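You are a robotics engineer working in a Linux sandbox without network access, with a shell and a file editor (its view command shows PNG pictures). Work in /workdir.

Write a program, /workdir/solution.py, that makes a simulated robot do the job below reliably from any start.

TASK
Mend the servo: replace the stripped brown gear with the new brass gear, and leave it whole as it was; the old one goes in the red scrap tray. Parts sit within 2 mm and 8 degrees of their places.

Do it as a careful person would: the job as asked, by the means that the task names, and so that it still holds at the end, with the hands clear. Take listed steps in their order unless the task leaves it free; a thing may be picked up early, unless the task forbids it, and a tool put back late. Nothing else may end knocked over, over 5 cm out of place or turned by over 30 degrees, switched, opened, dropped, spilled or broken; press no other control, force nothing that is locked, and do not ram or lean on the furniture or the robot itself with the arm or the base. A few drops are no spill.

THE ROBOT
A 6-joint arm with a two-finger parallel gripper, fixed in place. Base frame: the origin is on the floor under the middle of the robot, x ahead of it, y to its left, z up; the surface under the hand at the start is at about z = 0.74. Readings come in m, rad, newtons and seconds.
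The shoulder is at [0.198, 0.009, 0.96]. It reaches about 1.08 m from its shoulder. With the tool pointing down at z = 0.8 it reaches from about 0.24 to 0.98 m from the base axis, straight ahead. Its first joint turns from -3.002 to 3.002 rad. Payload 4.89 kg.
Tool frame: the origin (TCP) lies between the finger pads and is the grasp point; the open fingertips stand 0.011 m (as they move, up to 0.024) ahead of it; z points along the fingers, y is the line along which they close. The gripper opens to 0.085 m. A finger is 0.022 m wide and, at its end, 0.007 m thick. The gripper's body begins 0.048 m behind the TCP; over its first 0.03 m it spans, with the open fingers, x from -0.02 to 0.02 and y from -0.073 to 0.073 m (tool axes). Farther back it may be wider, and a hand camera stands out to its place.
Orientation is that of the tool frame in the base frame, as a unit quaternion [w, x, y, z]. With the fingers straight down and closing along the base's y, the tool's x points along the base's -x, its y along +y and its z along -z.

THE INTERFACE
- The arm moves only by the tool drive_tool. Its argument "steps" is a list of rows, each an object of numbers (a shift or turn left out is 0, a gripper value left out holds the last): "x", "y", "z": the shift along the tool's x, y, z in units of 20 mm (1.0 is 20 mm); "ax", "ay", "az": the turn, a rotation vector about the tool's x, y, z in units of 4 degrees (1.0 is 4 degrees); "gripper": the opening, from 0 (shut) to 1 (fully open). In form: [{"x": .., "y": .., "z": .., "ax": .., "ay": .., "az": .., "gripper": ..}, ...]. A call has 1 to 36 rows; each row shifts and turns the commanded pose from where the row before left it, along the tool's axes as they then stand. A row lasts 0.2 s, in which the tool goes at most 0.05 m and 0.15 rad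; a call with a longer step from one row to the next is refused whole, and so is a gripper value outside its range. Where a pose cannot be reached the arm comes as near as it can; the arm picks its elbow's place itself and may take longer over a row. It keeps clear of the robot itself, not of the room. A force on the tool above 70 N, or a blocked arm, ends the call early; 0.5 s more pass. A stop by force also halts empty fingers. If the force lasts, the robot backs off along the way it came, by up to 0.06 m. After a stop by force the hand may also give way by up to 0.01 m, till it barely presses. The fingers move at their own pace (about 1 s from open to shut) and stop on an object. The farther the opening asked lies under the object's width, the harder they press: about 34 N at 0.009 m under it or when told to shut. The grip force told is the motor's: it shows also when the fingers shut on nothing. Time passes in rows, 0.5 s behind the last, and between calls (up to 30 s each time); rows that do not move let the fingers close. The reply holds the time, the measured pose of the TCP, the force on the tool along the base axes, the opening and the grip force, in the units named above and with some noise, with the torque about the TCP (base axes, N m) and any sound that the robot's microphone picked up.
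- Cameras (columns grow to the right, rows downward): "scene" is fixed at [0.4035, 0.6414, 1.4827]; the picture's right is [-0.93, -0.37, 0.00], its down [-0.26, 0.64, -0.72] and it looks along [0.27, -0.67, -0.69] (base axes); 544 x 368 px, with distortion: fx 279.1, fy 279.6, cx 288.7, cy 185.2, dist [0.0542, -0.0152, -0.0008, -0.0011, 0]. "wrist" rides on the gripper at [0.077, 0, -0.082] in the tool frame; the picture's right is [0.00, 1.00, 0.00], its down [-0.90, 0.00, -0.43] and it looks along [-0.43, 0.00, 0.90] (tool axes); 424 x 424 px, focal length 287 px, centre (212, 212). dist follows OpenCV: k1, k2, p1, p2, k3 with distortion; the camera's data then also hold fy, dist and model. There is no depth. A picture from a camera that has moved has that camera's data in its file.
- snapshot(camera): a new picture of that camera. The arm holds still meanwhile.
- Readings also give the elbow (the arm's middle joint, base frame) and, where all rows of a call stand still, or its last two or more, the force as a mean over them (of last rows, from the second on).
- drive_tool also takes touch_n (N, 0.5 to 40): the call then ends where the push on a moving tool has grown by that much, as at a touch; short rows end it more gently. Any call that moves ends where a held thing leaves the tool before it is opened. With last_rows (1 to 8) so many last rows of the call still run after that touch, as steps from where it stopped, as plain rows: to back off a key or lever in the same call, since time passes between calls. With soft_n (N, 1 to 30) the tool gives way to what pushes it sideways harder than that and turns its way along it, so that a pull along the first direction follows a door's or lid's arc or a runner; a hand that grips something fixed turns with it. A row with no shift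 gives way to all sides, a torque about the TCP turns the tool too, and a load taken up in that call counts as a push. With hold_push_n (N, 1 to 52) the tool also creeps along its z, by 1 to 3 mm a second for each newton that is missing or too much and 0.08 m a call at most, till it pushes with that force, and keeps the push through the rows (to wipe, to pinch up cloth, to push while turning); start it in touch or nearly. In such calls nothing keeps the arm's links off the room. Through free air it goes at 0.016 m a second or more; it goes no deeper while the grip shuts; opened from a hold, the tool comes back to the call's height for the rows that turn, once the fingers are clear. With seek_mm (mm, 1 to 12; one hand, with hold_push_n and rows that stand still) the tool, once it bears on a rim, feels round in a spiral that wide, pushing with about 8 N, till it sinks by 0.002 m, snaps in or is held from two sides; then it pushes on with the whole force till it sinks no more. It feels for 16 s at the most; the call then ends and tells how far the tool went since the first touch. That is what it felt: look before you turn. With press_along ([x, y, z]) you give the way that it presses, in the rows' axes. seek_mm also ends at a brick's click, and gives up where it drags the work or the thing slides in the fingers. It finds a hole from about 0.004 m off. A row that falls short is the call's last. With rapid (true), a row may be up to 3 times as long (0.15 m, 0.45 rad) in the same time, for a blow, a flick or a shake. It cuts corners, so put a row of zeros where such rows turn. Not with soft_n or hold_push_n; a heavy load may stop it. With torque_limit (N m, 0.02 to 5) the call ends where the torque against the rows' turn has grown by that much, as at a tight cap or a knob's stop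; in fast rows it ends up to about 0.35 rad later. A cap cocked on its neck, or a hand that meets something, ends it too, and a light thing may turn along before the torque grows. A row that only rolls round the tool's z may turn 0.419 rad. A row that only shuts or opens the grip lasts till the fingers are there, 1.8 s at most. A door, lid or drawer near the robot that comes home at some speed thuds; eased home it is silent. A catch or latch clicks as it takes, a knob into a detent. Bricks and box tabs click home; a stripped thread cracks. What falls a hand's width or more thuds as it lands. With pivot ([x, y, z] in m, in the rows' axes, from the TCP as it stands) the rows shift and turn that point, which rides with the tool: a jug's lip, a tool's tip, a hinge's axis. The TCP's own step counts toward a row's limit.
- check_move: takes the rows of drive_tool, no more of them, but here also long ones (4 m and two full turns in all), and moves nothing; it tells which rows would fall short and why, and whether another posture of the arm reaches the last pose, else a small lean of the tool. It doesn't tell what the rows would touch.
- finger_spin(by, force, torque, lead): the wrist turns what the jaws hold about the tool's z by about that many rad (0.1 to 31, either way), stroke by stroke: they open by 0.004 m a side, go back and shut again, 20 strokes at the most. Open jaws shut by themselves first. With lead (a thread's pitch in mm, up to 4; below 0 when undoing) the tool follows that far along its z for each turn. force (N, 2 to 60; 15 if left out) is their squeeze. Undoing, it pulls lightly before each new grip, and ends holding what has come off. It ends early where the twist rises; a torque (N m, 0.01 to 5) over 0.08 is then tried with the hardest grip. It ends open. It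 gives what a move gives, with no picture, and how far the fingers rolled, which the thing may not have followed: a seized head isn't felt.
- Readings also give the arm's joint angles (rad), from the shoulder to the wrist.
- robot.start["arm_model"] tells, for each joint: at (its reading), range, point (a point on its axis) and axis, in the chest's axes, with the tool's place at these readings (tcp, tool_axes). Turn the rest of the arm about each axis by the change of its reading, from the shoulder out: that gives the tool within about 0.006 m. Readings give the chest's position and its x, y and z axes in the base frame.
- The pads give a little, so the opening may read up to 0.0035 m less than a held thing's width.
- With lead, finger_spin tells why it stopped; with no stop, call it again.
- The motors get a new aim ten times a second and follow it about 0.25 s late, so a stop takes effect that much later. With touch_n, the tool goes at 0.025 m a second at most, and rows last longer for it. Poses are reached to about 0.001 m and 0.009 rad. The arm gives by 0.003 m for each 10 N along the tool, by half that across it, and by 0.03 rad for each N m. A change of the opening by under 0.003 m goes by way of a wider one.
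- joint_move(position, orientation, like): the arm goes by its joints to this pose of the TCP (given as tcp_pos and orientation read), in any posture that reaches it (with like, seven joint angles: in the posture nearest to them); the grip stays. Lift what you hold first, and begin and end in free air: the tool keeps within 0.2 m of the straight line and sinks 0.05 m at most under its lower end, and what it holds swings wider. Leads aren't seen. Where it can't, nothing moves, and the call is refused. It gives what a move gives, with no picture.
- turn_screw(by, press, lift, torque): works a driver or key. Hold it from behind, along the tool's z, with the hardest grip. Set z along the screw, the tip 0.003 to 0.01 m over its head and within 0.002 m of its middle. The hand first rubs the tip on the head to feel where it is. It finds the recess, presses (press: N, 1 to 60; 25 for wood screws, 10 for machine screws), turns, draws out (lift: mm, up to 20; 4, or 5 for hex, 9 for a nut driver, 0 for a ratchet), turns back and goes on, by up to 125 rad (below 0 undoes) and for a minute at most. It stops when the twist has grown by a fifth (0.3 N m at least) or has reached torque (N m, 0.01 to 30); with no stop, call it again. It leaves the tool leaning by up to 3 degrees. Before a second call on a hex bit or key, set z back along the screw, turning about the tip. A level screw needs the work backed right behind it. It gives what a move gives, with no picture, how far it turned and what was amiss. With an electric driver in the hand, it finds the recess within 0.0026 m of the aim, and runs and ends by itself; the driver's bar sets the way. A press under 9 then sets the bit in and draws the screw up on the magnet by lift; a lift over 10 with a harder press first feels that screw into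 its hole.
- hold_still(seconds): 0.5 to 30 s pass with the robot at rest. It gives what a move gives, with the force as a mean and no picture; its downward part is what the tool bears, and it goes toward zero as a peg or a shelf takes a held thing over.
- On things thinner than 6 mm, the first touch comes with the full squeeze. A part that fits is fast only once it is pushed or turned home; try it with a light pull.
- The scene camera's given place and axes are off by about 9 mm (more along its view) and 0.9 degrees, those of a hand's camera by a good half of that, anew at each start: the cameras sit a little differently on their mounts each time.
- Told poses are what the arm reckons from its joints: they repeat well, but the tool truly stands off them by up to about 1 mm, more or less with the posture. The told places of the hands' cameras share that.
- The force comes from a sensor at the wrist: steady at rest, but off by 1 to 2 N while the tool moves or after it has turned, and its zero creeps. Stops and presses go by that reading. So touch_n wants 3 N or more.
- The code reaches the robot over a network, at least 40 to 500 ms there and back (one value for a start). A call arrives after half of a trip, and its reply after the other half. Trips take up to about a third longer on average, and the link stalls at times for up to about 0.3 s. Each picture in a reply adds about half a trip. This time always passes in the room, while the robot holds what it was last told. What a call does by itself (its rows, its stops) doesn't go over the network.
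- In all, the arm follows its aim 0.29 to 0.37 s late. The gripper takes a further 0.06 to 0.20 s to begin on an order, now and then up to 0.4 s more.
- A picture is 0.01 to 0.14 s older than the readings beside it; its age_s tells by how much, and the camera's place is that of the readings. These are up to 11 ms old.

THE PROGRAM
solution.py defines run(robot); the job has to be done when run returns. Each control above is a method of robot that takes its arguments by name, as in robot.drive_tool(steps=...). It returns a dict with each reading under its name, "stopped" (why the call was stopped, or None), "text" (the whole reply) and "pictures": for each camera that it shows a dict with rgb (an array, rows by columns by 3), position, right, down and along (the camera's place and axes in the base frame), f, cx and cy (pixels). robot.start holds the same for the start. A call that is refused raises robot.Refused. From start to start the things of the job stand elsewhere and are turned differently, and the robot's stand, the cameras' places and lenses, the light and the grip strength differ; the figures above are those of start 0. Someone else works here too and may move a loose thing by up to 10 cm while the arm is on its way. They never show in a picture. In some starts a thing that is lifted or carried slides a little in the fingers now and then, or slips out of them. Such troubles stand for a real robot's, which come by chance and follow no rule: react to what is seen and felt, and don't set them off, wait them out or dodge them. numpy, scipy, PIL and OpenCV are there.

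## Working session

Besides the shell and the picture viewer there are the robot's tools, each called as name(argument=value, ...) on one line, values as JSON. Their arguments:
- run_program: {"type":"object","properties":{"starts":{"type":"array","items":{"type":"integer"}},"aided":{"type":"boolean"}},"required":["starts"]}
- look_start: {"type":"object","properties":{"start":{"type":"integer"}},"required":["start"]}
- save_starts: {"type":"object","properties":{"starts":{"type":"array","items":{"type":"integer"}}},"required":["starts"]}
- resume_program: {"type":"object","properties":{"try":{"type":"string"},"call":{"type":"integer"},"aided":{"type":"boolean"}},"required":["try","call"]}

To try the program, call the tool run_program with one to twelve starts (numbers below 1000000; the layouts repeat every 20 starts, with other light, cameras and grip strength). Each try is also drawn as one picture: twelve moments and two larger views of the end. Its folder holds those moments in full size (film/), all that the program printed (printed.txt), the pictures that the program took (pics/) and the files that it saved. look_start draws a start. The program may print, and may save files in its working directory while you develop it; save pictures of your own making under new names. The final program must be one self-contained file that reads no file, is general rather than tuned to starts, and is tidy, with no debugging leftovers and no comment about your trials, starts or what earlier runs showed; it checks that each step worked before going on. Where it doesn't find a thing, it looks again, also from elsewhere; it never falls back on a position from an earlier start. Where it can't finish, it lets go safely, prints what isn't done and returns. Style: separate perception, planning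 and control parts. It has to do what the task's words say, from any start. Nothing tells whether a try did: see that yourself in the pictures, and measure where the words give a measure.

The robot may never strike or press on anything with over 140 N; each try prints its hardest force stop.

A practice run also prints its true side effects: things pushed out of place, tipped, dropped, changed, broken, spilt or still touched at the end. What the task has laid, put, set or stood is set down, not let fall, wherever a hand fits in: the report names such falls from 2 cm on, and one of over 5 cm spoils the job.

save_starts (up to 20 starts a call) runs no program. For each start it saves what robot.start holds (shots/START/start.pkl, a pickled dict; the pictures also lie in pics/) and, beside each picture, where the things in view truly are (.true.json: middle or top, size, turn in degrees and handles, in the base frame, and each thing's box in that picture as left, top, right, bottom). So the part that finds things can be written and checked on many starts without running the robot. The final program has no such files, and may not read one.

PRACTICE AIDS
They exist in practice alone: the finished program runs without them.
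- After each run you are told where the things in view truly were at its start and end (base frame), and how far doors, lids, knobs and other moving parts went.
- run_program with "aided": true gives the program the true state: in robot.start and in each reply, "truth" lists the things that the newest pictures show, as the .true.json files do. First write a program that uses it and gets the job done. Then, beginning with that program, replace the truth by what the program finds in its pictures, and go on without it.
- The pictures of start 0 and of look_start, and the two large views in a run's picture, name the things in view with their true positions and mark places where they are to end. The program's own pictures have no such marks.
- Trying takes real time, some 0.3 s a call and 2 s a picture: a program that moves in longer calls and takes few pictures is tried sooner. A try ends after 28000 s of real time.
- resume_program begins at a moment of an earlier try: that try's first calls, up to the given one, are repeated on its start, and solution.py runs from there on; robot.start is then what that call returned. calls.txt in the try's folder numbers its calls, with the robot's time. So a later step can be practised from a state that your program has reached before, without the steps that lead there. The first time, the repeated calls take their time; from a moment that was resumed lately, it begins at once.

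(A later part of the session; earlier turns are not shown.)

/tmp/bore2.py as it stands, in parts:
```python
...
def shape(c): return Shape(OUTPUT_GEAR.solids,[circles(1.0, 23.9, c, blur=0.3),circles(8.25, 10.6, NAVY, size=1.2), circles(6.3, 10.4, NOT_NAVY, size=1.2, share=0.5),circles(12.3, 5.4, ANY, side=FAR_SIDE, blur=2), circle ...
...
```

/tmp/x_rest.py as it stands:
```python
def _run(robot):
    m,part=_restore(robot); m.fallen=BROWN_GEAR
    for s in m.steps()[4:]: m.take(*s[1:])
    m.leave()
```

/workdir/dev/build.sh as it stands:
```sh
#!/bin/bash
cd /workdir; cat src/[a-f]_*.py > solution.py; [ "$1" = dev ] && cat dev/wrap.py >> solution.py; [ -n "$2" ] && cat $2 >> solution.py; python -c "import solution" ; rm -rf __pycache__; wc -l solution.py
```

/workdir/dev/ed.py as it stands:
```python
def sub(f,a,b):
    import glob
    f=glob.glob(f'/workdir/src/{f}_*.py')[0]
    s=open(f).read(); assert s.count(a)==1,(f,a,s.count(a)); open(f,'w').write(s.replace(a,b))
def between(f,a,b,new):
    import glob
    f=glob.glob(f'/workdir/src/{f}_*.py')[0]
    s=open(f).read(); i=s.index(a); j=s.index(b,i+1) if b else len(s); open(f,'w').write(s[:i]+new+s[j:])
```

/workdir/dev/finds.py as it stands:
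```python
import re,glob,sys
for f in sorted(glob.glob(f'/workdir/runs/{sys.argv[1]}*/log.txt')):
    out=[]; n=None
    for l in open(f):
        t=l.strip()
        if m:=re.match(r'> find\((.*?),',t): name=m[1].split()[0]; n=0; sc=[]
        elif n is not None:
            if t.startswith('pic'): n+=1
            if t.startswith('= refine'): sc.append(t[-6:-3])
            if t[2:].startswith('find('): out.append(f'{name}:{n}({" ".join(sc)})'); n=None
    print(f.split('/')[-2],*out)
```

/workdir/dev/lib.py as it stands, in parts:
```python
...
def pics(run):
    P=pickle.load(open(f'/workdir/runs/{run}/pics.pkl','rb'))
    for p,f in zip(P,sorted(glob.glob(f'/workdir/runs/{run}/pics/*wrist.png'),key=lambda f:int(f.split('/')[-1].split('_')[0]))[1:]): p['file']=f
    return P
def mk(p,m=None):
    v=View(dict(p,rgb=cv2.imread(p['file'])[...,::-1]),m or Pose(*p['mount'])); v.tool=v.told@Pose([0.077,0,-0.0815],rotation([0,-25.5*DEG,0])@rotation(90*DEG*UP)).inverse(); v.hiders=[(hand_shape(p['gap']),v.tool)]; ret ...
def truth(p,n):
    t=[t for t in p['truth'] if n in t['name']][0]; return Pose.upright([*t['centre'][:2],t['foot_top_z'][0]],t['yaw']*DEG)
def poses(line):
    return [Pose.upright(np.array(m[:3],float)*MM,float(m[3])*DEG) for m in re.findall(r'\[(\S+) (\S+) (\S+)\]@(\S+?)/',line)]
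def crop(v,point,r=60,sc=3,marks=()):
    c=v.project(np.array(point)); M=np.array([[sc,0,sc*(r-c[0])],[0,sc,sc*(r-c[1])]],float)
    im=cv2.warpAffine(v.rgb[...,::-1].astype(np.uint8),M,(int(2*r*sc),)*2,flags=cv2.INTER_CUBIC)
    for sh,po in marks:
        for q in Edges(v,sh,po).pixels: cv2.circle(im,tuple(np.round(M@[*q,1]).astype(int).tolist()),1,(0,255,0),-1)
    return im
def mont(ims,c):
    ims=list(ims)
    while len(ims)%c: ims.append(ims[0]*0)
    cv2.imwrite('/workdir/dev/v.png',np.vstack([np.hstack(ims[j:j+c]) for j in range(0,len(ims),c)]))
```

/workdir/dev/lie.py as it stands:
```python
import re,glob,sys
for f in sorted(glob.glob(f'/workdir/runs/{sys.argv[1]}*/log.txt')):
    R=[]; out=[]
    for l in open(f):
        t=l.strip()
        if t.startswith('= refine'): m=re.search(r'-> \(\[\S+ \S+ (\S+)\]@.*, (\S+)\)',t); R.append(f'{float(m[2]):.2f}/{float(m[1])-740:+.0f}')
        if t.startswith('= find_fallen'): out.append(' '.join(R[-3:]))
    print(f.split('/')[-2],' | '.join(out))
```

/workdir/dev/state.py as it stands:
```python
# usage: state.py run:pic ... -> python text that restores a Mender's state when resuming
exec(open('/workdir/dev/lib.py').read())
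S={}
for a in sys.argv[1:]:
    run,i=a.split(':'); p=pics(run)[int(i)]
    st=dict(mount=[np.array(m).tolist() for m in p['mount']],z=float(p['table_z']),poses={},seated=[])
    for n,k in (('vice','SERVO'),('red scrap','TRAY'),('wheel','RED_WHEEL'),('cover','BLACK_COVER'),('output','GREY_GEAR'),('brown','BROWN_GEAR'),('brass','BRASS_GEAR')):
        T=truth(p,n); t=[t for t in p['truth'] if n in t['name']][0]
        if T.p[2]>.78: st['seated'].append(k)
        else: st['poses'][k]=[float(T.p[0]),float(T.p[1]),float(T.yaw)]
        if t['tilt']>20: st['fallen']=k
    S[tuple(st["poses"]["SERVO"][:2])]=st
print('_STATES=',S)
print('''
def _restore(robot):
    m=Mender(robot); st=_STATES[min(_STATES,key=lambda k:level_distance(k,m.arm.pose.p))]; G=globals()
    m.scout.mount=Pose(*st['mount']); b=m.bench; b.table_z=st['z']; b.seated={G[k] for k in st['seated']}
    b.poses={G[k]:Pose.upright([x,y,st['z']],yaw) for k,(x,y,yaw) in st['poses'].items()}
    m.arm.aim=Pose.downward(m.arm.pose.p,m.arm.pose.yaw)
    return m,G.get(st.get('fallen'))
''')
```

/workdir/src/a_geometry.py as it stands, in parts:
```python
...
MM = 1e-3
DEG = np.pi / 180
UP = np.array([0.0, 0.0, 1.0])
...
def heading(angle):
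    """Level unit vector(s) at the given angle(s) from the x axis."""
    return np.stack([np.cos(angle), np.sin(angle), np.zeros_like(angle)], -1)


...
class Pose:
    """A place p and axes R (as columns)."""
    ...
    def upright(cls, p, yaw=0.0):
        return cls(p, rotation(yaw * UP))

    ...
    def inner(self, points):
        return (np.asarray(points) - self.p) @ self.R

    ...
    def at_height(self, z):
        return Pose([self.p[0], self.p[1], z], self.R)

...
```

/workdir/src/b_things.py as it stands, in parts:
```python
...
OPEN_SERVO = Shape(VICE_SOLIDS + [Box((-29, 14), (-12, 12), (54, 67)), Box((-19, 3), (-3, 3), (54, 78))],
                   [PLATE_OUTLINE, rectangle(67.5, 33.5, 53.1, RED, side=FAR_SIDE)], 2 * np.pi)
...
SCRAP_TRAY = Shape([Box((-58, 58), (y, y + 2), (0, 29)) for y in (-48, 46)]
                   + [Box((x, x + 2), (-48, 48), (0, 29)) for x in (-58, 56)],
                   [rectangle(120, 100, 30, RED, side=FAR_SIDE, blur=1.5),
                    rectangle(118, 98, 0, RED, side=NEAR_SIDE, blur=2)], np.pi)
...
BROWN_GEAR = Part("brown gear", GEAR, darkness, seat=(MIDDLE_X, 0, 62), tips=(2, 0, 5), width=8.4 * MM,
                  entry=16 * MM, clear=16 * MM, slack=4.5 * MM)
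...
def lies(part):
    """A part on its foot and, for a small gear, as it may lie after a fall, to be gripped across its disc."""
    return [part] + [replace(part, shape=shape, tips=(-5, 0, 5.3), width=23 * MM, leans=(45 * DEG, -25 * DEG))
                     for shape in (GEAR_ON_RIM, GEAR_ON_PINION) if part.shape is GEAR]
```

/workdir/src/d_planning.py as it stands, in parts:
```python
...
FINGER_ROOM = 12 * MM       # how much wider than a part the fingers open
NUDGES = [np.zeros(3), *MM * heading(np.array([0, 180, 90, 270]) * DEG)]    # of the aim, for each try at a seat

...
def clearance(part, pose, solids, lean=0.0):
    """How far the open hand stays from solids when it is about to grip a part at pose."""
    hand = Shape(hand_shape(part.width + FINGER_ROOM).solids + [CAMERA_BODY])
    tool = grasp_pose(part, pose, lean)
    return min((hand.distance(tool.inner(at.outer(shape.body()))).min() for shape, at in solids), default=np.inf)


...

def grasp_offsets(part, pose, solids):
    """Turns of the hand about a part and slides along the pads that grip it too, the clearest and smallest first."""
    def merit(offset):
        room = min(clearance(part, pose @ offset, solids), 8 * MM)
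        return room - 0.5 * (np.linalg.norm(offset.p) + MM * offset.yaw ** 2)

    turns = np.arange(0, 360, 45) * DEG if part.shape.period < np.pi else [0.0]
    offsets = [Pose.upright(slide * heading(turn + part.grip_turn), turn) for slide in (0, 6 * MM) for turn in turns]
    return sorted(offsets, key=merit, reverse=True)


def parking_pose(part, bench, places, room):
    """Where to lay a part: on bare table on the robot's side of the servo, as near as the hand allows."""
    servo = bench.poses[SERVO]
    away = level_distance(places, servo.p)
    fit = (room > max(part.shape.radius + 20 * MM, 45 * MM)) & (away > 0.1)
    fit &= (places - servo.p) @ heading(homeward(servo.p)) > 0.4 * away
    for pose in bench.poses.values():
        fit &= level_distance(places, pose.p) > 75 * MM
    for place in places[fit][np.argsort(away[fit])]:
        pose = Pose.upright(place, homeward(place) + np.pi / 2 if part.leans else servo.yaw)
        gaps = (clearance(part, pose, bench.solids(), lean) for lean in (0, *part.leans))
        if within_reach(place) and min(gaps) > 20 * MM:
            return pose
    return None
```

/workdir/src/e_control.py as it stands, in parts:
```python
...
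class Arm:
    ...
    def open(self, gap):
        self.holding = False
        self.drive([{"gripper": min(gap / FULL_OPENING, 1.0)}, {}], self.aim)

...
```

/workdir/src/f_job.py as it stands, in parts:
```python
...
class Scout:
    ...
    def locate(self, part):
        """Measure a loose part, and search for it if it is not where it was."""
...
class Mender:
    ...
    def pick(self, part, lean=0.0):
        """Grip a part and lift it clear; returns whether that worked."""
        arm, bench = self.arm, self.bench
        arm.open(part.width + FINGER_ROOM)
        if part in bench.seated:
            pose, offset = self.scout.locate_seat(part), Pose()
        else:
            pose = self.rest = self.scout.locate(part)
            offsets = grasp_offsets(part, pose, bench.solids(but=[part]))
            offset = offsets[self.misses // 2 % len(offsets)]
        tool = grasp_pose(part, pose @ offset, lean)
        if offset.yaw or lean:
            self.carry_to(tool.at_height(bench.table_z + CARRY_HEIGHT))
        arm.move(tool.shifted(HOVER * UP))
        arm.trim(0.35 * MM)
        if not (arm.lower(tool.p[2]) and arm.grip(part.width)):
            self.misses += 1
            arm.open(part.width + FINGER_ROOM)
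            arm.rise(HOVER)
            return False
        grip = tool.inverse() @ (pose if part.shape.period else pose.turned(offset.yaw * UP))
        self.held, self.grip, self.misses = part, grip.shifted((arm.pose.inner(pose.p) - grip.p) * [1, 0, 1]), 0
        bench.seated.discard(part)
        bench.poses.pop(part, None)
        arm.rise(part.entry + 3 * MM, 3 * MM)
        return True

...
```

resume_program(try="053_start0", call=335, aided=true)

```text
start 0: the program ran to its end; ended at 1101 s after 259 calls; force stops 0; side effects: none; picture: runs/055_start0/film.png
truly, at the start (base frame, m): servo in its vice middle [0.589, -0.279, 0.779], turned -44.0 degrees; new brass gear middle [0.622, -0.472, 0.75], turned 102.0 degrees; black gear cover middle [0.589, -0.279, 0.808], turned -44.0 degrees; red servo wheel middle [0.578, -0.268, 0.829], turned -44.0 degrees; scrap tray top [0.631, -0.096, 0.744], turned -72.0 degrees
truly, at the end (base frame, m): servo in its vice middle [0.589, -0.279, 0.779], turned -44.0 degrees; grey output gear middle [0.578, -0.268, 0.819], turned -45.0 degrees; black gear cover middle [0.589, -0.279, 0.808], turned -44.0 degrees; red servo wheel middle [0.578, -0.268, 0.829], turned -44.0 degrees; stripped brown gear middle [0.631, -0.097, 0.75], turned 150.0 degrees; scrap tray top [0.631, -0.096, 0.744], turned -72.0 degrees; red scrap tray middle [0.631, -0.096, 0.755], turned -72.0 degrees; servo leaflet middle [0.865, -0.295, 0.873], turned -88.0 degrees
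TRUTH ok; 58 pics cpu 19; UNSCRAPPED
```

```bash
cd /workdir; python dev/state.py 053_start7:40 > /tmp/x_r.py; cat /tmp/x_rest.py >> /tmp/x_r.py; dev/build.sh dev /tmp/x_r.py
```

```text
1429 solution.py
```

resume_program(try="053_start7", call=232, aided=true)

```text
start 7: the program ran to its end; ended at 993 s after 250 calls; force stops 0; side effects: none; picture: runs/056_start7/film.png
truly, at the start (base frame, m): servo in its vice middle [0.338, 0.6, 0.779], turned -25.0 degrees; new brass gear middle [0.543, 0.601, 0.75], turned -113.0 degrees; black gear cover middle [0.338, 0.6, 0.808], turned -25.0 degrees; red servo wheel middle [0.323, 0.607, 0.829], turned -25.0 degrees; scrap tray top [0.186, 0.618, 0.744], turned 0.0 degrees; red scrap tray middle [0.186, 0.618, 0.755], turned 0.0 degrees
truly, at the end (base frame, m): servo in its vice middle [0.338, 0.6, 0.779], turned -25.0 degrees; black gear cover middle [0.338, 0.6, 0.808], turned -25.0 degrees; red servo wheel middle [0.323, 0.607, 0.829], turned -25.0 degrees; stripped brown gear middle [0.183, 0.618, 0.75], turned 119.0 degrees; scrap tray top [0.183, 0.618, 0.744], turned 0.0 degrees; red scrap tray middle [0.183, 0.618, 0.755], turned 0.0 degrees; servo leaflet middle [0.424, 0.802, 0.873], turned 1.0 degrees
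TRUTH ok; 47 pics cpu 11; UNSCRAPPED; lower(); pick(brown gear); UNSCRAPPED; lower(); pick(brown gear); UNSCRAPPED; lower(); pick(brown gear); UNSCRAPPED; lower(); pick(brown gear); UNSCRAPPED
```

```bash
cd /workdir; for r in 054_start6 056_start7; do grep -B1 "= lower.*False" runs/$r/log.txt | cut -c1-150 | grep TOUCH; grep "= locate(brown" runs/$r/log.txt | head -1; done; cat > /tmp/c.py <<'E'
exec(open('/workdir/dev/lib.py').read())
for run,i,part in (('054_start6',5,lies(BROWN_GEAR)[1]),('056_start7',5,BROWN_GEAR)):
    p=pics(run)[i]; S=truth(p,'vice').at_height(.74); T=truth(p,'red scrap').at_height(.74)
    pose=poses([l for l in open(f'/workdir/runs/{run}/log.txt') if '= locate(brown' in l][0])[0]
    sol=[(OPEN_SERVO,S),(SCRAP_TRAY,T)]
    print(S.inner(pose.p)*1000,(pose.yaw-S.yaw)/DEG)
    print([(round(o.yaw/DEG),round(np.linalg.norm(o.p)*1000),round(float(clearance(part,pose@o,sol[:1]))*1000,1),round(float(clearance(part,pose@o,sol[1:]))*1000,1)) for o in grasp_offsets(part,pose,sol)])
E
python /tmp/c.py
```

```text
        619.8 n11t [281.3 592.8 776.8]@-62.0/0.0 F[0.0 0.3 0.8] g34.8 stopped in row 9: TOUCH 
        665.3 n11t [281.9 593.2 776.9]@-54.7/0.1 F[0.0 0.2 1.1] g34.8 stopped in row 9: TOUCH 
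        703.1 n11t [277.8 598.4 777.2]@-61.8/0.0 F[0.3 -0.2 0.7] g34.8 stopped in row 9: TOUCH 
        744.4 n11t [278.1 597.7 777.1]@-57.6/0.1 F[0.5 0.4 0.6] g34.8 stopped in row 9: TOUCH 
        788.6 n11t [281.2 592.7 777.0]@-62.4/0.2 F[-0.2 0.5 1.0] g34.8 stopped in row 9: TOUCH 
        831.1 n11t [281.5 592.8 777.0]@-59.3/0.2 F[-0.2 0.3 0.8] g34.8 stopped in row 9: TOUCH 
      = locate(brown gear) -> [278.76 597.40 738.45]@117.7/0.0
      525.9 n11t [267.4 621.8 778.3]@-38.2/0.1 F[-0.2 -0.6 1.4] g20.0 stopped in row 9: TOUCH 
      566.2 n11t [266.8 622.1 778.3]@-37.8/0.2 F[-0.5 -0.5 0.2] g20.0 stopped in row 9: TOUCH 
      598.4 n11t [266.2 620.7 778.1]@7.2/0.2 F[-0.1 -0.4 0.7] g20.0 stopped in row 9: TOUCH 
      631.9 n11t [265.9 620.6 778.4]@7.1/0.1 F[0.0 0.2 1.5] g20.0 stopped in row 9: TOUCH 
    = locate(brown gear) -> [268.59 620.97 740.27]@-128.0/0.0
[-37.65  56.41  -1.55] 110.7
[(0, 0, -2.4, 13.6), (0, 6, -1.5, 13.6)]
[-71.77 -10.33   0.27] -103.0
[(-90, 0, 0.4, 0.7), (-45, 0, -2.5, 9.6), (-45, 6, 0.4, 4.0), (90, 0, -2.7, 3.3), (135, 0, -2.7, 13.3), (-90, 6, 5.3, -1.8), (90, 6, -5.7, 7.2), (0, 0, -10.0, -1.3), (45, 0, -10.1, -0.5), (0, 6, -8.8, -2.9), (135, 6, -6.1, 14.4), (-135, 0, -9.1, -0.5), (-135, 6, -9.1, -1.2), (45, 6, -12.1, 0.2), (180, 0, -12.1, 1.4), (180, 6, -13.2, 4.2)]
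```

```bash
cd /workdir; python - <<'E'
exec(open('/workdir/dev/ed.py').read())
between('d','def grasp_offsets','def parking_pose','''def grasp_offsets(part, pose, solids):
    """Turns of the hand about a part and slides along the pads that grip it too, the clearest and smallest first."""
    def cost(offset):
        lack = max(8 - clearance(part, pose @ offset, solids) / MM, 0)
        return 0.5 * lack ** 2 + np.linalg.norm(offset.p) / MM + offset.yaw ** 2

    turns = np.arange(0, 360, 45) * DEG if part.shape.period < np.pi else [0.0]
    slides = np.linspace(0, PAD_REACH - part.tips[0] * MM, 3)
    return sorted((Pose.upright(slide * heading(turn + part.grip_turn), turn) for slide in slides for turn in turns),
                  key=cost)


''')
sub('d','''NUDGES =''','''PAD_REACH = 7 * MM          # how far beside their middle the pads still hold a part
NUDGES =''')
sub('f','self.misses // 2 % len','self.misses % len')
E
awk 'length>120' src/*.py; time python /tmp/c.py | cut -c1-300; python dev/state.py 053_start6:39 > /tmp/x_r.py; cat /tmp/x_rest.py >> /tmp/x_r.py; dev/build.sh dev /tmp/x_r.py
```

```text
[-37.65  56.41  -1.55] 110.7
[(0, 12, 2.4, 13.6), (0, 6, -1.5, 13.6), (0, 0, -2.4, 13.6)]
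[-71.77 -10.33   0.27] -103.0
[(-90, 0, 0.4, 0.7), (-45, 2, -0.3, 7.5), (-45, 5, -0.3, 5.0), (-90, 2, 1.8, -1.2), (-90, 5, 4.3, -1.2), (-45, 0, -2.5, 9.6), (90, 0, -2.7, 3.3), (90, 2, -2.7, 3.7), (135, 0, -2.7, 13.3), (135, 2, -2.7, 14.4), (90, 5, -4.7, 6.2), (135, 5, -5.1, 14.4), (0, 2, -9.1, -2.1), (0, 5, -9.1, -2.1), (-135, 0
1431 solution.py
real	0m0.509s
user	0m0.639s
sys	0m0.032s
```

resume_program(try="053_start6", call=310, aided=true)

```text
start 6: the program ran to its end; ended at 1003 s after 254 calls; force stops 0; side effects: none; picture: runs/057_start6/film.png
truly, at the start (base frame, m): servo in its vice middle [0.323, 0.546, 0.779], turned 7.0 degrees; black gear cover middle [0.323, 0.546, 0.808], turned 7.0 degrees; red servo wheel middle [0.307, 0.544, 0.829], turned 7.0 degrees; scrap tray top [0.162, 0.589, 0.744], turned 20.0 degrees; red scrap tray middle [0.162, 0.589, 0.755], turned 20.0 degrees; teal junior t-shirt middle [-0.199, 0.566, 0.778], its own corners (two of the hem, then the upper outer ends) [[-0.176, 0.559, 0.773], [-0.197, 0.592, 0.746], [-0.223, 0.507, 0.745], [-0.26, 0.662, 0.745]], the middle of its top edge [-0.269, 0.581, 0.746], 17% lying open; white laundry tub middle [-0.21, 0.56, 0.775], turned 90.0 degrees; servo leaflet middle [0.332, 0.803, 0.873], turned 0.0 degrees
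truly, at the end (base frame, m): servo in its vice middle [0.323, 0.546, 0.779], turned 7.0 degrees; black gear cover middle [0.323, 0.546, 0.808], turned 7.0 degrees; red servo wheel middle [0.307, 0.544, 0.829], turned 7.0 degrees; stripped brown gear middle [0.16, 0.588, 0.75], turned -17.0 degrees; scrap tray top [0.16, 0.589, 0.744], turned 19.0 degrees; red scrap tray middle [0.16, 0.589, 0.755], turned 19.0 degrees; servo leaflet middle [0.332, 0.803, 0.873], turned 0.0 degrees
TRUTH ok; 55 pics cpu 17; UNSCRAPPED
```

```bash
cd /workdir; dev/build.sh dev /tmp/x_tumble.py
```

```text
1446 solution.py
```

run_program(starts=[8,9,10,11,12,13,700000,711021], aided=true)

```text
start 8: the program ran to its end; ended at 995 s after 551 calls; force stops 0; side effects: none; picture: runs/058_start8/film.png
truly, at the start (base frame, m): servo in its vice middle [0.248, 0.634, 0.779], turned -8.0 degrees; new brass gear middle [0.327, 0.509, 0.746], turned -57.0 degrees; black gear cover middle [0.248, 0.634, 0.808], turned -8.0 degrees; red servo wheel middle [0.232, 0.636, 0.829], turned -8.0 degrees; scrap tray top [0.295, 0.379, 0.744], turned 90.0 degrees; teal junior t-shirt middle [-0.249, 0.566, 0.778], its own corners (two of the hem, then the upper outer ends) [[-0.226, 0.559, 0.773], [-0.247, 0.592, 0.746], [-0.273, 0.507, 0.745], [-0.31, 0.662, 0.745]], the middle of its top edge [-0.319, 0.581, 0.746], 17% lying open; white laundry tub middle [-0.26, 0.56, 0.775], turned 90.0 degrees
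truly, at the end (base frame, m): servo in its vice middle [0.248, 0.634, 0.779], turned -8.0 degrees; black gear cover middle [0.248, 0.634, 0.808], turned -8.0 degrees; red servo wheel middle [0.232, 0.636, 0.829], turned -8.0 degrees; stripped brown gear middle [0.293, 0.377, 0.75], turned 55.0 degrees; scrap tray top [0.295, 0.379, 0.744], turned 90.0 degrees; red scrap tray middle [0.295, 0.379, 0.755], turned 90.0 degrees
The servo is mended and the brown gear is in the scrap tray.
TRUTH ok; 140 pics cpu 36; DROP brown 0 z0.746; UNSCRAPPED; EAR=0; DROP brown 0 z0.746; UNSCRAPPED; EAR=0; DROP brown 0 z0.746; UNSCRAPPED; EAR=0; DROP brass 0 z0.746; EAR=0; DROP brass 0 z0.746; EAR=0; DROP brass 0 z0.746; EAR=0

start 9: the program ran to its end; ended at 1908 s after 1062 calls; force stops 0; side effects: none; picture: runs/058_start9/film.png
truly, at the start (base frame, m): servo in its vice middle [0.677, -0.277, 0.779], turned -85.0 degrees; new brass gear middle [0.631, -0.472, 0.75], turned -48.0 degrees; black gear cover middle [0.677, -0.277, 0.808], turned -85.0 degrees; red servo wheel middle [0.676, -0.261, 0.829], turned -85.0 degrees; scrap tray top [0.7, -0.097, 0.744], turned -80.0 degrees; teal junior t-shirt middle [0.666, 0.3, 0.778], its own corners (two of the hem, then the upper outer ends) [[0.659, 0.276, 0.773], [0.691, 0.298, 0.746], [0.607, 0.323, 0.745], [0.761, 0.36, 0.745]], the middle of its top edge [0.681, 0.369, 0.746], 17% lying open; red scrap tray middle [0.7, -0.097, 0.755], turned -80.0 degrees; white laundry tub middle [0.66, 0.31, 0.775], turned 0.0 degrees
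truly, at the end (base frame, m): servo in its vice middle [0.677, -0.277, 0.779], turned -85.0 degrees; black gear cover middle [0.677, -0.277, 0.808], turned -86.0 degrees; red servo wheel middle [0.676, -0.261, 0.829], turned -86.0 degrees; stripped brown gear middle [0.698, -0.096, 0.75], turned -3.0 degrees; scrap tray top [0.7, -0.097, 0.744], turned -80.0 degrees; red scrap tray middle [0.7, -0.097, 0.755], turned -80.0 degrees; servo leaflet middle [0.934, -0.202, 0.873], turned -95.0 degrees
The servo is mended and the brown gear is in the scrap tray.
TRUTH ok; 357 pics cpu 188; DROP brown 0 z0.746; UNSCRAPPED; EAR=0; DROP brown 0 z0.746; UNSCRAPPED; ION=0; lower(); pick(brown gear); EAR=0; DROP brown 0 z0.746; UNSCRAPPED; EAR=0; DROP brass 35 z0.755; EAR=35; DROP brass 131 z0.751; RIM=131; RIM=131; EAR=0; SANK

start 10: the program ran to its end; ended at 590 s after 311 calls; force stops 0; side effects: servo worn was dropped, not set down; picture: runs/058_start10/film.png
truly, at the start (base frame, m): servo in its vice middle [0.372, 0.566, 0.779], turned -41.0 degrees; new brass gear middle [0.533, 0.416, 0.746], turned -163.0 degrees; black gear cover middle [0.372, 0.566, 0.808], turned -41.0 degrees; red servo wheel middle [0.36, 0.576, 0.829], turned -41.0 degrees; scrap tray top [0.152, 0.566, 0.744], turned 16.0 degrees; red scrap tray middle [0.152, 0.566, 0.755], turned 16.0 degrees; servo leaflet middle [0.315, 0.819, 0.873], turned 1.0 degrees; white servo tray middle [0.638, 0.57, 0.749], turned 0.0 degrees
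truly, at the end (base frame, m): servo in its vice middle [0.372, 0.566, 0.779], turned -41.0 degrees; white first gear middle [0.372, 0.565, 0.798], turned -41.0 degrees; silver second gear middle [0.36, 0.577, 0.803], turned -43.0 degrees; new brass gear middle [0.533, 0.416, 0.746], turned -163.0 degrees; grey output gear middle [0.264, 0.518, 0.752], turned -42.0 degrees; ball bearing middle [0.263, 0.518, 0.748], turned -42.0 degrees; black gear cover middle [0.395, 0.439, 0.754], turned -41.0 degrees; red servo wheel middle [0.315, 0.459, 0.745], turned -41.0 degrees; stripped brown gear middle [0.319, 0.541, 0.746], turned -14.0 degrees; scrap tray top [0.152, 0.566, 0.744], turned 16.0 degrees; red scrap tray middle [0.152, 0.566, 0.755], turned 16.0 degrees; servo leaflet middle [0.315, 0.819, 0.873], turned 1.0 degrees
Stopped: each try with the brown gear failed. Not done: put the brown gear in the scrap tray; fit the brass gear; fit the output gear; fit the cover; fit the wheel; see that the brown gear is still in the scrap tray.
TRUTH ['wheel[43.2 -118.1 -84.0]@-0/0', 'cover[100.7 -80.8 -54.0]@-0/0', 'output[-34.0 -107.1 -67.0]@-1/0', 'brass[219.0 -7.6 -62.0]@-122/0', 'bearing[-34.8 -107.7 -67.0]@-1/0', 'brown']; 73 pics cpu 20; DROP brown 0 z0.746; UNSCRAPPED; EAR=0; DROP brown 0 z0.746; UNSCRAPPED; EAR=0; lower(); pick(brown gear); UNSCRAPPED; lower(); pick(brown gear); UNSCRAPPED; lower(); pick(brown gear); UNSCRAPPED; lower(); pick(brown gear); UNSCRAPPED

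start 11: the program ran to its end; ended at 971 s after 541 calls; force stops 0; side effects: none; picture: runs/058_start11/film.png
truly, at the start (base frame, m): servo in its vice middle [0.534, -0.283, 0.779], turned -48.0 degrees; new brass gear middle [0.665, -0.228, 0.746], turned 177.0 degrees; black gear cover middle [0.534, -0.283, 0.808], turned -48.0 degrees; red servo wheel middle [0.523, -0.271, 0.829], turned -48.0 degrees; scrap tray top [0.603, -0.067, 0.744], turned -84.0 degrees; red scrap tray middle [0.603, -0.067, 0.755], turned -84.0 degrees; white servo tray middle [0.615, -0.515, 0.749], turned -90.0 degrees
truly, at the end (base frame, m): servo in its vice middle [0.534, -0.283, 0.779], turned -48.0 degrees; grey output gear middle [0.523, -0.271, 0.819], turned -48.0 degrees; black gear cover middle [0.534, -0.283, 0.808], turned -48.0 degrees; red servo wheel middle [0.523, -0.271, 0.829], turned -48.0 degrees; stripped brown gear middle [0.604, -0.065, 0.75], turned -16.0 degrees; scrap tray top [0.603, -0.066, 0.744], turned -84.0 degrees; red scrap tray middle [0.603, -0.066, 0.755], turned -84.0 degrees; servo leaflet middle [0.85, -0.268, 0.873], turned -93.0 degrees
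The servo is mended and the brown gear is in the scrap tray.
TRUTH ok; 136 pics cpu 33; DROP brown 131 z0.747; UNSCRAPPED; RIM=131; RIM=131; EAR=0; DROP brass 0 z0.746; EAR=0; DROP brass 0 z0.746; EAR=0; DROP brass 0 z0.746; EAR=0; SANK

start 12: the program ran to its end; ended at 1369 s after 759 calls; force stops 0; side effects: none; picture: runs/058_start12/film.png
truly, at the start (base frame, m): servo in its vice middle [0.661, -0.272, 0.779], turned -108.0 degrees; new brass gear middle [0.663, -0.154, 0.746], turned -43.0 degrees; black gear cover middle [0.661, -0.272, 0.808], turned -108.0 degrees; red servo wheel middle [0.666, -0.257, 0.829], turned -108.0 degrees; scrap tray top [0.776, -0.096, 0.744], turned -103.0 degrees
truly, at the end (base frame, m): servo in its vice middle [0.661, -0.272, 0.779], turned -108.0 degrees; grey output gear middle [0.666, -0.257, 0.819], turned -108.0 degrees; black gear cover middle [0.661, -0.272, 0.808], turned -107.0 degrees; red servo wheel middle [0.666, -0.257, 0.829], turned -107.0 degrees; stripped brown gear middle [0.776, -0.095, 0.75], turned 153.0 degrees; scrap tray top [0.776, -0.096, 0.744], turned -103.0 degrees; red scrap tray middle [0.776, -0.096, 0.755], turned -103.0 degrees; servo leaflet middle [0.962, -0.299, 0.873], turned -88.0 degrees
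The servo is mended and the brown gear is in the scrap tray.
TRUTH ok; 230 pics cpu 99; DROP brown 180 z0.746; UNSCRAPPED; ION=180; ION=180; RIM=131; EAR=0; DROP brass 0 z0.746; EAR=0; DROP brass 0 z0.76; EAR=0; DROP brass 0 z0.76; EAR=0

start 13: the program ran to its end; ended at 1066 s after 548 calls; force stops 0; side effects: none; picture: runs/058_start13/film.png
truly, at the start (base frame, m): servo in its vice middle [0.634, -0.299, 0.779], turned -115.0 degrees; new brass gear middle [0.553, -0.588, 0.75], turned -26.0 degrees; black gear cover middle [0.634, -0.299, 0.808], turned -115.0 degrees; red servo wheel middle [0.64, -0.285, 0.829], turned -115.0 degrees; scrap tray top [0.625, -0.132, 0.744], turned -113.0 degrees; teal junior t-shirt middle [0.616, 0.249, 0.778], its own corners (two of the hem, then the upper outer ends) [[0.609, 0.226, 0.773], [0.642, 0.247, 0.746], [0.557, 0.273, 0.745], [0.712, 0.31, 0.745]], the middle of its top edge [0.631, 0.319, 0.746], 17% lying open; white laundry tub middle [0.61, 0.26, 0.775], turned 0.0 degrees; red scrap tray middle [0.625, -0.132, 0.755], turned -113.0 degrees
truly, at the end (base frame, m): servo in its vice middle [0.634, -0.299, 0.779], turned -115.0 degrees; black gear cover middle [0.634, -0.299, 0.808], turned -115.0 degrees; red servo wheel middle [0.64, -0.284, 0.829], turned -115.0 degrees; stripped brown gear middle [0.625, -0.132, 0.75], turned -3.0 degrees; scrap tray top [0.625, -0.132, 0.744], turned -113.0 degrees; red scrap tray middle [0.625, -0.132, 0.755], turned -113.0 degrees; servo leaflet middle [0.856, -0.245, 0.873], turned -89.0 degrees
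The servo is mended and the brown gear is in the scrap tray.
TRUTH ok; 139 pics cpu 31; DROP brown 0 z0.746; UNSCRAPPED; EAR=0; DROP brown 0 z0.746; UNSCRAPPED; EAR=0; DROP brown 0 z0.746; UNSCRAPPED; EAR=0; DROP brass 0 z0.746; EAR=0; DROP brass 0 z0.746; EAR=0; DROP brass 0 z0.746; EAR=0

start 700000: the program ran to its end; ended at 528 s after 307 calls; force stops 0; side effects: servo worn was dropped, not set down; picture: runs/058_start700000/film.png
truly, at the start (base frame, m): servo in its vice middle [0.59, -0.279, 0.779], turned -44.0 degrees; new brass gear middle [0.622, -0.471, 0.75], turned 102.0 degrees; black gear cover middle [0.59, -0.279, 0.808], turned -44.0 degrees; red servo wheel middle [0.578, -0.268, 0.829], turned -44.0 degrees; scrap tray top [0.631, -0.096, 0.744], turned -72.0 degrees; red scrap tray middle [0.631, -0.096, 0.755], turned -72.0 degrees
truly, at the end (base frame, m): servo in its vice middle [0.59, -0.279, 0.779], turned -44.0 degrees; white first gear middle [0.59, -0.28, 0.798], turned -44.0 degrees; silver second gear middle [0.578, -0.268, 0.803], turned -44.0 degrees; new brass gear middle [0.622, -0.471, 0.75], turned 102.0 degrees; grey output gear middle [0.463, -0.269, 0.752], turned -44.0 degrees; ball bearing middle [0.463, -0.269, 0.748], turned -44.0 degrees; black gear cover middle [0.493, -0.349, 0.754], turned -44.0 degrees; red servo wheel middle [0.513, -0.199, 0.745], turned -44.0 degrees; stripped brown gear middle [0.76, -0.375, 0.746], turned -62.0 degrees; scrap tray top [0.63, -0.094, 0.744], turned -72.0 degrees; red scrap tray middle [0.63, -0.094, 0.755], turned -72.0 degrees; servo leaflet middle [0.866, -0.294, 0.873], turned -88.0 degrees
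Stopped: each try with the brown gear failed. Not done: put the brown gear in the scrap tray; fit the brass gear; fit the output gear; fit the cover; fit the wheel; see that the brown gear is still in the scrap tray.
TRUTH ['wheel[-95.0 4.1 -84.0]@-0/0', 'cover[-21.1 -117.7 -54.0]@-0/0', 'output[-82.3 -81.0 -67.0]@-0/0', 'brass[155.5 -115.9 -58.0]@146/0', 'bearing[-82.3 -81.0 -67.0]@-0/0', 'brown']; 81 pics cpu 21; DROP brown 0 z0.746; UNSCRAPPED; EAR=0; DROP brown 0 z0.746; UNSCRAPPED; EAR=0; DROP brown 0 z0.746; UNSCRAPPED; EAR=0; lower(); pick(brown gear); UNSCRAPPED; lower(); pick(brown gear); UNSCRAPPED; lower(); pick(brown gear); UNSCRAPPED

start 711021: the program ran to its end; ended at 1315 s after 657 calls; force stops 1, the hardest at 70 N; side effects: servo worn was dropped, not set down; picture: runs/058_start711021/film.png
truly, at the start (base frame, m): servo in its vice middle [0.647, -0.359, 0.779], turned -122.0 degrees; new brass gear middle [0.587, -0.605, 0.75], turned -132.0 degrees; black gear cover middle [0.647, -0.359, 0.808], turned -122.0 degrees; red servo wheel middle [0.656, -0.346, 0.829], turned -122.0 degrees; scrap tray top [0.607, -0.182, 0.744], turned -76.0 degrees; teal junior t-shirt middle [0.616, 0.2, 0.778], its own corners (two of the hem, then the upper outer ends) [[0.609, 0.176, 0.773], [0.641, 0.198, 0.746], [0.557, 0.223, 0.745], [0.712, 0.26, 0.745]], the middle of its top edge [0.631, 0.269, 0.746], 17% lying open; white laundry tub middle [0.61, 0.21, 0.775], turned 0.0 degrees; red scrap tray middle [0.607, -0.182, 0.755], turned -76.0 degrees
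truly, at the end (base frame, m): servo in its vice middle [0.647, -0.359, 0.779], turned -122.0 degrees; white first gear middle [0.647, -0.36, 0.798], turned -122.0 degrees; silver second gear middle [0.656, -0.346, 0.803], turned -122.0 degrees; new brass gear middle [0.587, -0.605, 0.75], turned -132.0 degrees; grey output gear middle [0.485, -0.363, 0.752], turned -122.0 degrees; black gear cover middle [0.545, -0.302, 0.754], turned -122.0 degrees; red servo wheel middle [0.545, -0.422, 0.745], turned -122.0 degrees; stripped brown gear middle [0.617, -0.316, 0.75], turned -175.0 degrees; scrap tray top [0.607, -0.182, 0.744], turned -76.0 degrees; servo leaflet middle [0.904, -0.336, 0.873], turned -90.0 degrees; red scrap tray middle [0.607, -0.182, 0.755], turned -76.0 degrees
Stopped: the arm was stopped on its way. Not done: put the brown gear in the scrap tray; fit the brass gear; fit the output gear; fit the cover; fit the wheel; see that the brown gear is still in the scrap tray.
TRUTH ['wheel[123.5 -53.1 -84.0]@0/0', 'cover[5.7 -116.7 -54.0]@0/0', 'output[105.2 -135.3 -67.0]@0/0', 'brass[239.5 79.5 -58.0]@-10/0', 'bearing[105.2 -135.3 -67.0]@0/0', 'brown']; 277 pics cpu 212; DROP brown 108 z0.75; UNSCRAPPED; RIM=108; F[-20 3 22]@1040.3; F[-16 2 18]@1065.8; F[-25 -4 34]@1101.6; stopped in row 3: the held thing left the tool; F[-41 5 43]@1159.3; stopped in row 3: the held thing left the tool; F[-25 -2 32]@1184.3; stopped in row 15: the force on the tool passed its limit at 70 N (the readings are from after the stop)
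```

```bash
cd /workdir; python dev/finds.py 058 | cut -c1-200; f=runs/058_start711021/log.txt; grep -n "find_fallen\|= locate(brown\|parking_place" $f | cut -c1-140; n=$(grep -n " 1040.3 " $f | cut -d: -f1); sed -n "$((n-8)),$((n+3))p" $f | cut -c1-190; grep -n "passed its limit" -B4 $f | cut -c1-190
```

```text
058_start10 servo:3(.90) scrap:3(.93) brass:3(.87)
058_start11 servo:3(.91) scrap:3(.97) brass:3(.97)
058_start12 servo:3(.94) scrap:3(.96) brass:3(.96)
058_start13 servo:3(.81) scrap:3(.96) brass:3(.98)
058_start700000 servo:3(.93) scrap:3(.94) brass:4(.98)
058_start711021 servo:3(.92) scrap:3(.94) brass:3(.77)
058_start8 servo:3(.89) scrap:6(.95) brass:3(.90)
058_start9 servo:3(.91) scrap:3(.95) brass:3(.93)
101:  > parking_place(wheel)
105:  = parking_place(wheel) -> [544.67 -420.84 739.10]@-122.0/0.0
156:  > parking_place(cover)
161:  = parking_place(cover) -> [544.54 -300.58 739.10]@-122.1/0.0
211:  > parking_place(output gear)
216:  = parking_place(output gear) -> [484.51 -360.70 739.10]@-122.0/0.0
343:    > find_fallen(brown gear)
953:    = find_fallen(brown gear) -> (brown gear, [788.32 -226.70 731.04]@167.0/0.0)
954:    > parking_place(brown gear)
959:    = parking_place(brown gear) -> [464.54 -480.73 739.10]@-136.0/0.0
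          pic 225
          = recognise(view225, GEAR_ON_RIM, [818.69 -256.90 739.36]@-36.1/0.0, 0.0101, 3.1416, 0.0040) -> ([817.73 -268.74 739.69]@-167.6/0.0, 0.7104)
          = recognise(view225, GEAR_ON_RIM, [812.17 -246.44 739.54]@180.0/0.0, 0.0080, 0.4189) -> ([811.10 -251.04 739.54]@-174.0/0.0, 0.6656)
          = refine (view224, view225) GEAR_ON_RIM [809.51 -248.19 753.19]@-174.0/0.0 -> ([809.69 -248.32 752.90]@-174.1/0.0, 0.6502)
        = from_two_sides(GEAR_ON_RIM, [818.69 -256.90 739.36]@-36.1/0.0, 0.0040, ((OPEN_SERVO, [646.98 -358.60 739.10]@-122.0/0.0), (SCRAP_TRAY, [606.48 -182.02 738.90]@-76.0/0.0), (GEAR, [5
        1036.3 n24 [814.3 -248.8 884.4]@65.8/0.1 F[0.2 0.1 -0.9] g34.8  
        pic 226
        = recognise(view226, GEAR_ON_RIM, [809.69 -248.32 752.90]@-174.1/0.0, 0.0250, 0.4189) -> ([830.23 -248.05 752.90]@-179.5/0.0, 0.7214)
        1040.3 n15 [831.3 -250.0 829.6]@0.5/3.0 F[-20.5 3.4 22.0] g35.6   |leaflet [908 -341 875]@-90.0/2
        pic 227
        = recognise(view227, GEAR_ON_RIM, [830.23 -248.05 752.90]@-179.5/0.0, 0.0080, 0.4189) -> ([820.65 -252.76 752.90]@-167.6/0.0, 0.4578)
        = refine (view226, view227) GEAR_ON_RIM [828.30 -249.18 761.53]@-167.6/0.0 -> ([828.63 -247.97 762.46]@-167.5/0.0, 0.2713)
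1661-        = recognise(view275, GEAR_ON_RIM, [856.20 -239.54 725.90]@18.0/0.0, 0.0250, 0.4189) -> ([868.31 -242.84 725.90]@11.5/0.0, 0.5239)
1662-        1307.2 n20 [850.6 -243.0 884.3]@-117.3/0.3 F[-5.1 -6.1 -1.6] g34.8  
1663-        pic 276
1664-        = recognise(view276, GEAR_ON_RIM, [856.20 -239.54 725.90]@18.0/0.0, 0.0250, 0.4189) -> ([846.91 -222.47 725.90]@0.6/0.0, 0.7201)
1665:        1311.4 n16 [837.5 -225.4 838.3]@-179.5/0.5 F[-7.6 -2.7 -0.3] g34.8 stopped in row 15: the force on the tool passed its limit at 70 N (the readings are from after the stop) 
```

View /workdir/runs/058_start711021/film.png

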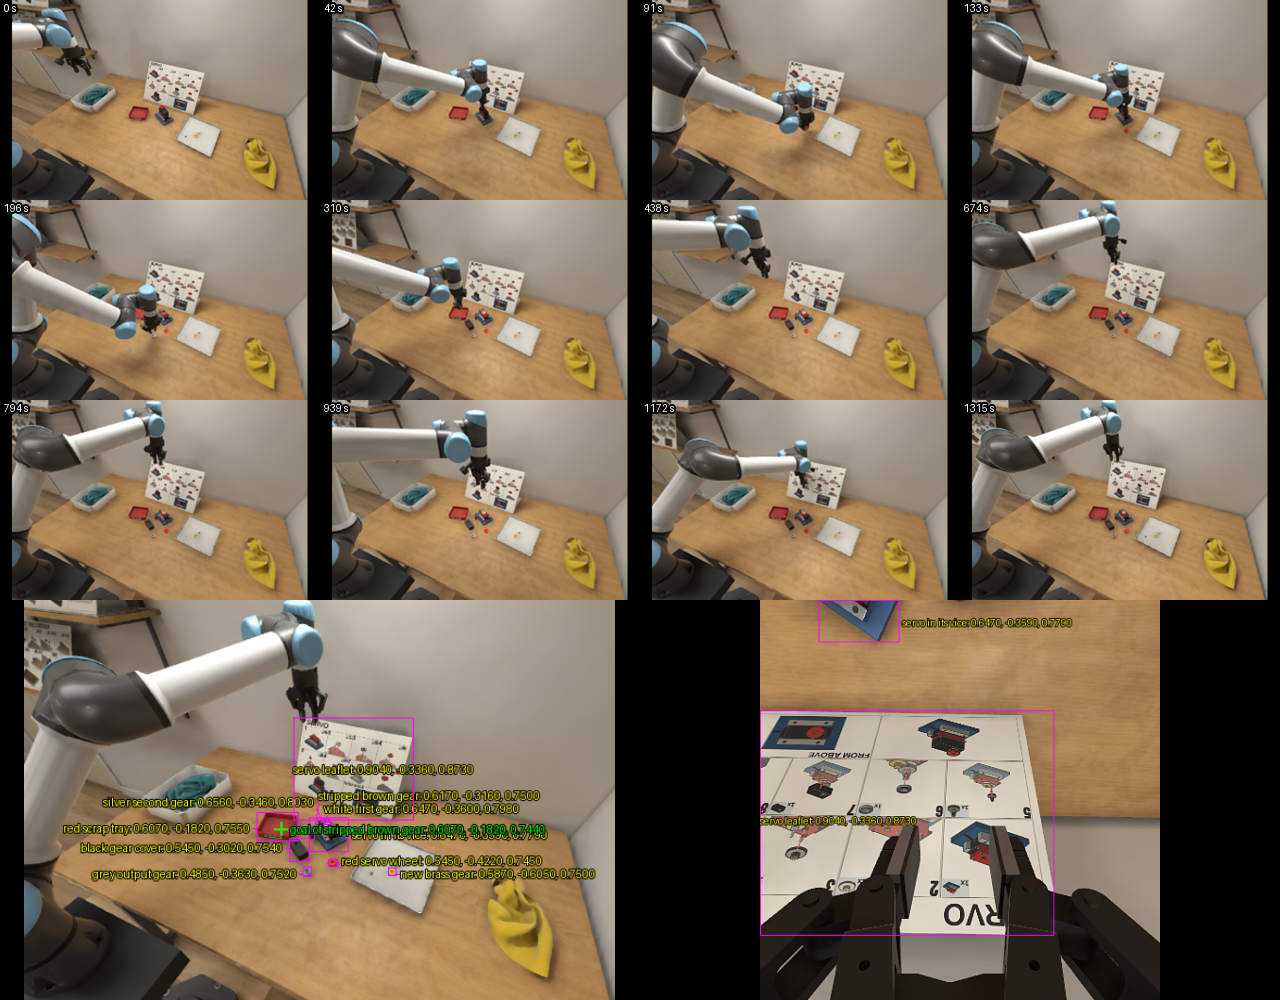

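```bash
cd /workdir; for r in 058_start10 058_start700000 058_start9; do grep -B1 "= lower.*False" runs/$r/log.txt | cut -c1-150 | grep TOUCH; grep "= locate(brown" runs/$r/log.txt | tail -1; done; python dev/lie.py 058_start9; python dev/lie.py 058_start12; sed -i "s/^for run,i,part in .*/for run,i,part in (('058_start10',60,BROWN_GEAR),):/; s/in l\]\[0\])\[0\]/in l][-1])[0]/" /tmp/c.py; python /tmp/c.py | cut -c1-300
cat > /tmp/l3.py <<'E'
exec(open('/workdir/dev/lib.py').read())
ims=[]
for run in ('058_start9','058_start12','058_start10','058_start700000','058_start711021'):
    P=pics(run); L=open(f'/workdir/runs/{run}/log.txt').read()
    for m in re.finditer(r'> find_fallen\((\w+).*?= find_fallen',L,re.S):
        idx=[int(x) for x in re.findall(r'pic (\d+)',m[0])]
        if len(idx)>9 or (run[-2:] in('10','00') and 'find_fallen' not in L[m.end():]):
            print(run,m[1],idx[0],len(idx))
            for i in (idx[0],idx[-1]):
                p=P[i]; v=mk(p); c=truth(p,m[1]).p
                ims.append(crop(v,c+.008*UP,75,1.6))
mont(ims,6)
E
python /tmp/l3.py
```

```text
      450.4 n14t [308.0 539.8 775.3]@48.4/1.7 F[0.7 -0.4 0.6] g19.9 stopped in row 13: TOUCH 
      498.7 n14t [310.0 541.4 774.9]@48.2/1.9 F[-0.2 -0.3 2.0] g19.9 stopped in row 13: TOUCH 
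      547.3 n14t [311.7 544.5 775.6]@48.4/1.9 F[-0.3 -0.2 0.6] g19.9 stopped in row 13: TOUCH 
      578.6 n11t [320.2 542.3 778.2]@-131.3/0.1 F[0.0 0.2 0.3] g19.9 stopped in row 9: TOUCH 
    = locate(brown gear) -> [319.09 540.68 739.52]@3.7/0.0
      449.7 n11t [758.9 -377.3 779.5]@90.6/0.2 F[0.2 -0.3 0.0] g19.9 stopped in row 8: TOUCH 
      482.5 n11t [760.9 -376.3 784.8]@135.7/0.3 F[-0.2 0.0 -0.2] g19.9 stopped in row 7: TOUCH 
      515.1 n11t [758.5 -376.4 778.1]@45.6/0.1 F[0.4 -0.1 0.4] g19.9 stopped in row 9: TOUCH 
    = locate(brown gear) -> [759.75 -374.97 739.52]@-89.2/0.0
        685.9 n11t [823.2 -113.6 810.8]@-174.7/0.2 F[0.3 0.0 0.6] g34.8 stopped in row 6: TOUCH 
    = locate(brown gear) -> [730.98 -253.75 739.98]@5.5/0.0
058_start9 0.96/-0 0.65/-16 0.75/-10 | 0.63/+21 0.49/+21 0.69/+13 | 0.95/-1 0.62/-18 0.74/-11 | 0.96/-0 0.51/-5 0.72/-10 | 0.68/+10 0.59/-5 0.63/-1 | 0.57/+3 0.85/+3 0.59/+3 | 0.60/-2 0.86/-1 0.63/-2 | 0.90/-0 0.61/-17 0.58/-7
058_start12 0.68/+1 0.78/+0 0.93/-0 | 0.67/+0 0.74/+0 0.93/-0 | 0.54/+0 0.90/-0 0.63/+0 | 0.97/-0 0.61/-18 0.80/-10 | 0.93/+0 0.63/-14 0.69/-2 | 0.91/+15 0.72/-1 0.72/+6 | 0.91/+15 0.61/+0 0.65/+6
[-23.32 -53.82  -0.48] 44.699999999999996
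[(-135, 5, 8.2, 32.2), (-135, 2, 5.7, 34.7), (-135, 0, 3.2, 35.4), (45, 0, -0.7, 38.2), (180, 5, -0.6, 71.2), (45, 2, -1.9, 40.2), (45, 5, -1.9, 40.2), (180, 2, -2.4, 73.7), (180, 0, -4.7, 76.2), (-90, 5, -6.4, 44.1), (-90, 2, -7.0, 44.1), (-90, 0, -8.2, 44.1), (0, 0, -8.4, 68.0), (0, 2, -8.4, 68.0)
058_start9 brown 53 78
058_start9 brown 134 111
058_start9 brass 271 33
058_start12 brown 36 91
058_start12 brown 137 19
058_start10 brown 54 7
058_start700000 brown 65 7
058_start711021 brown 36 103
```

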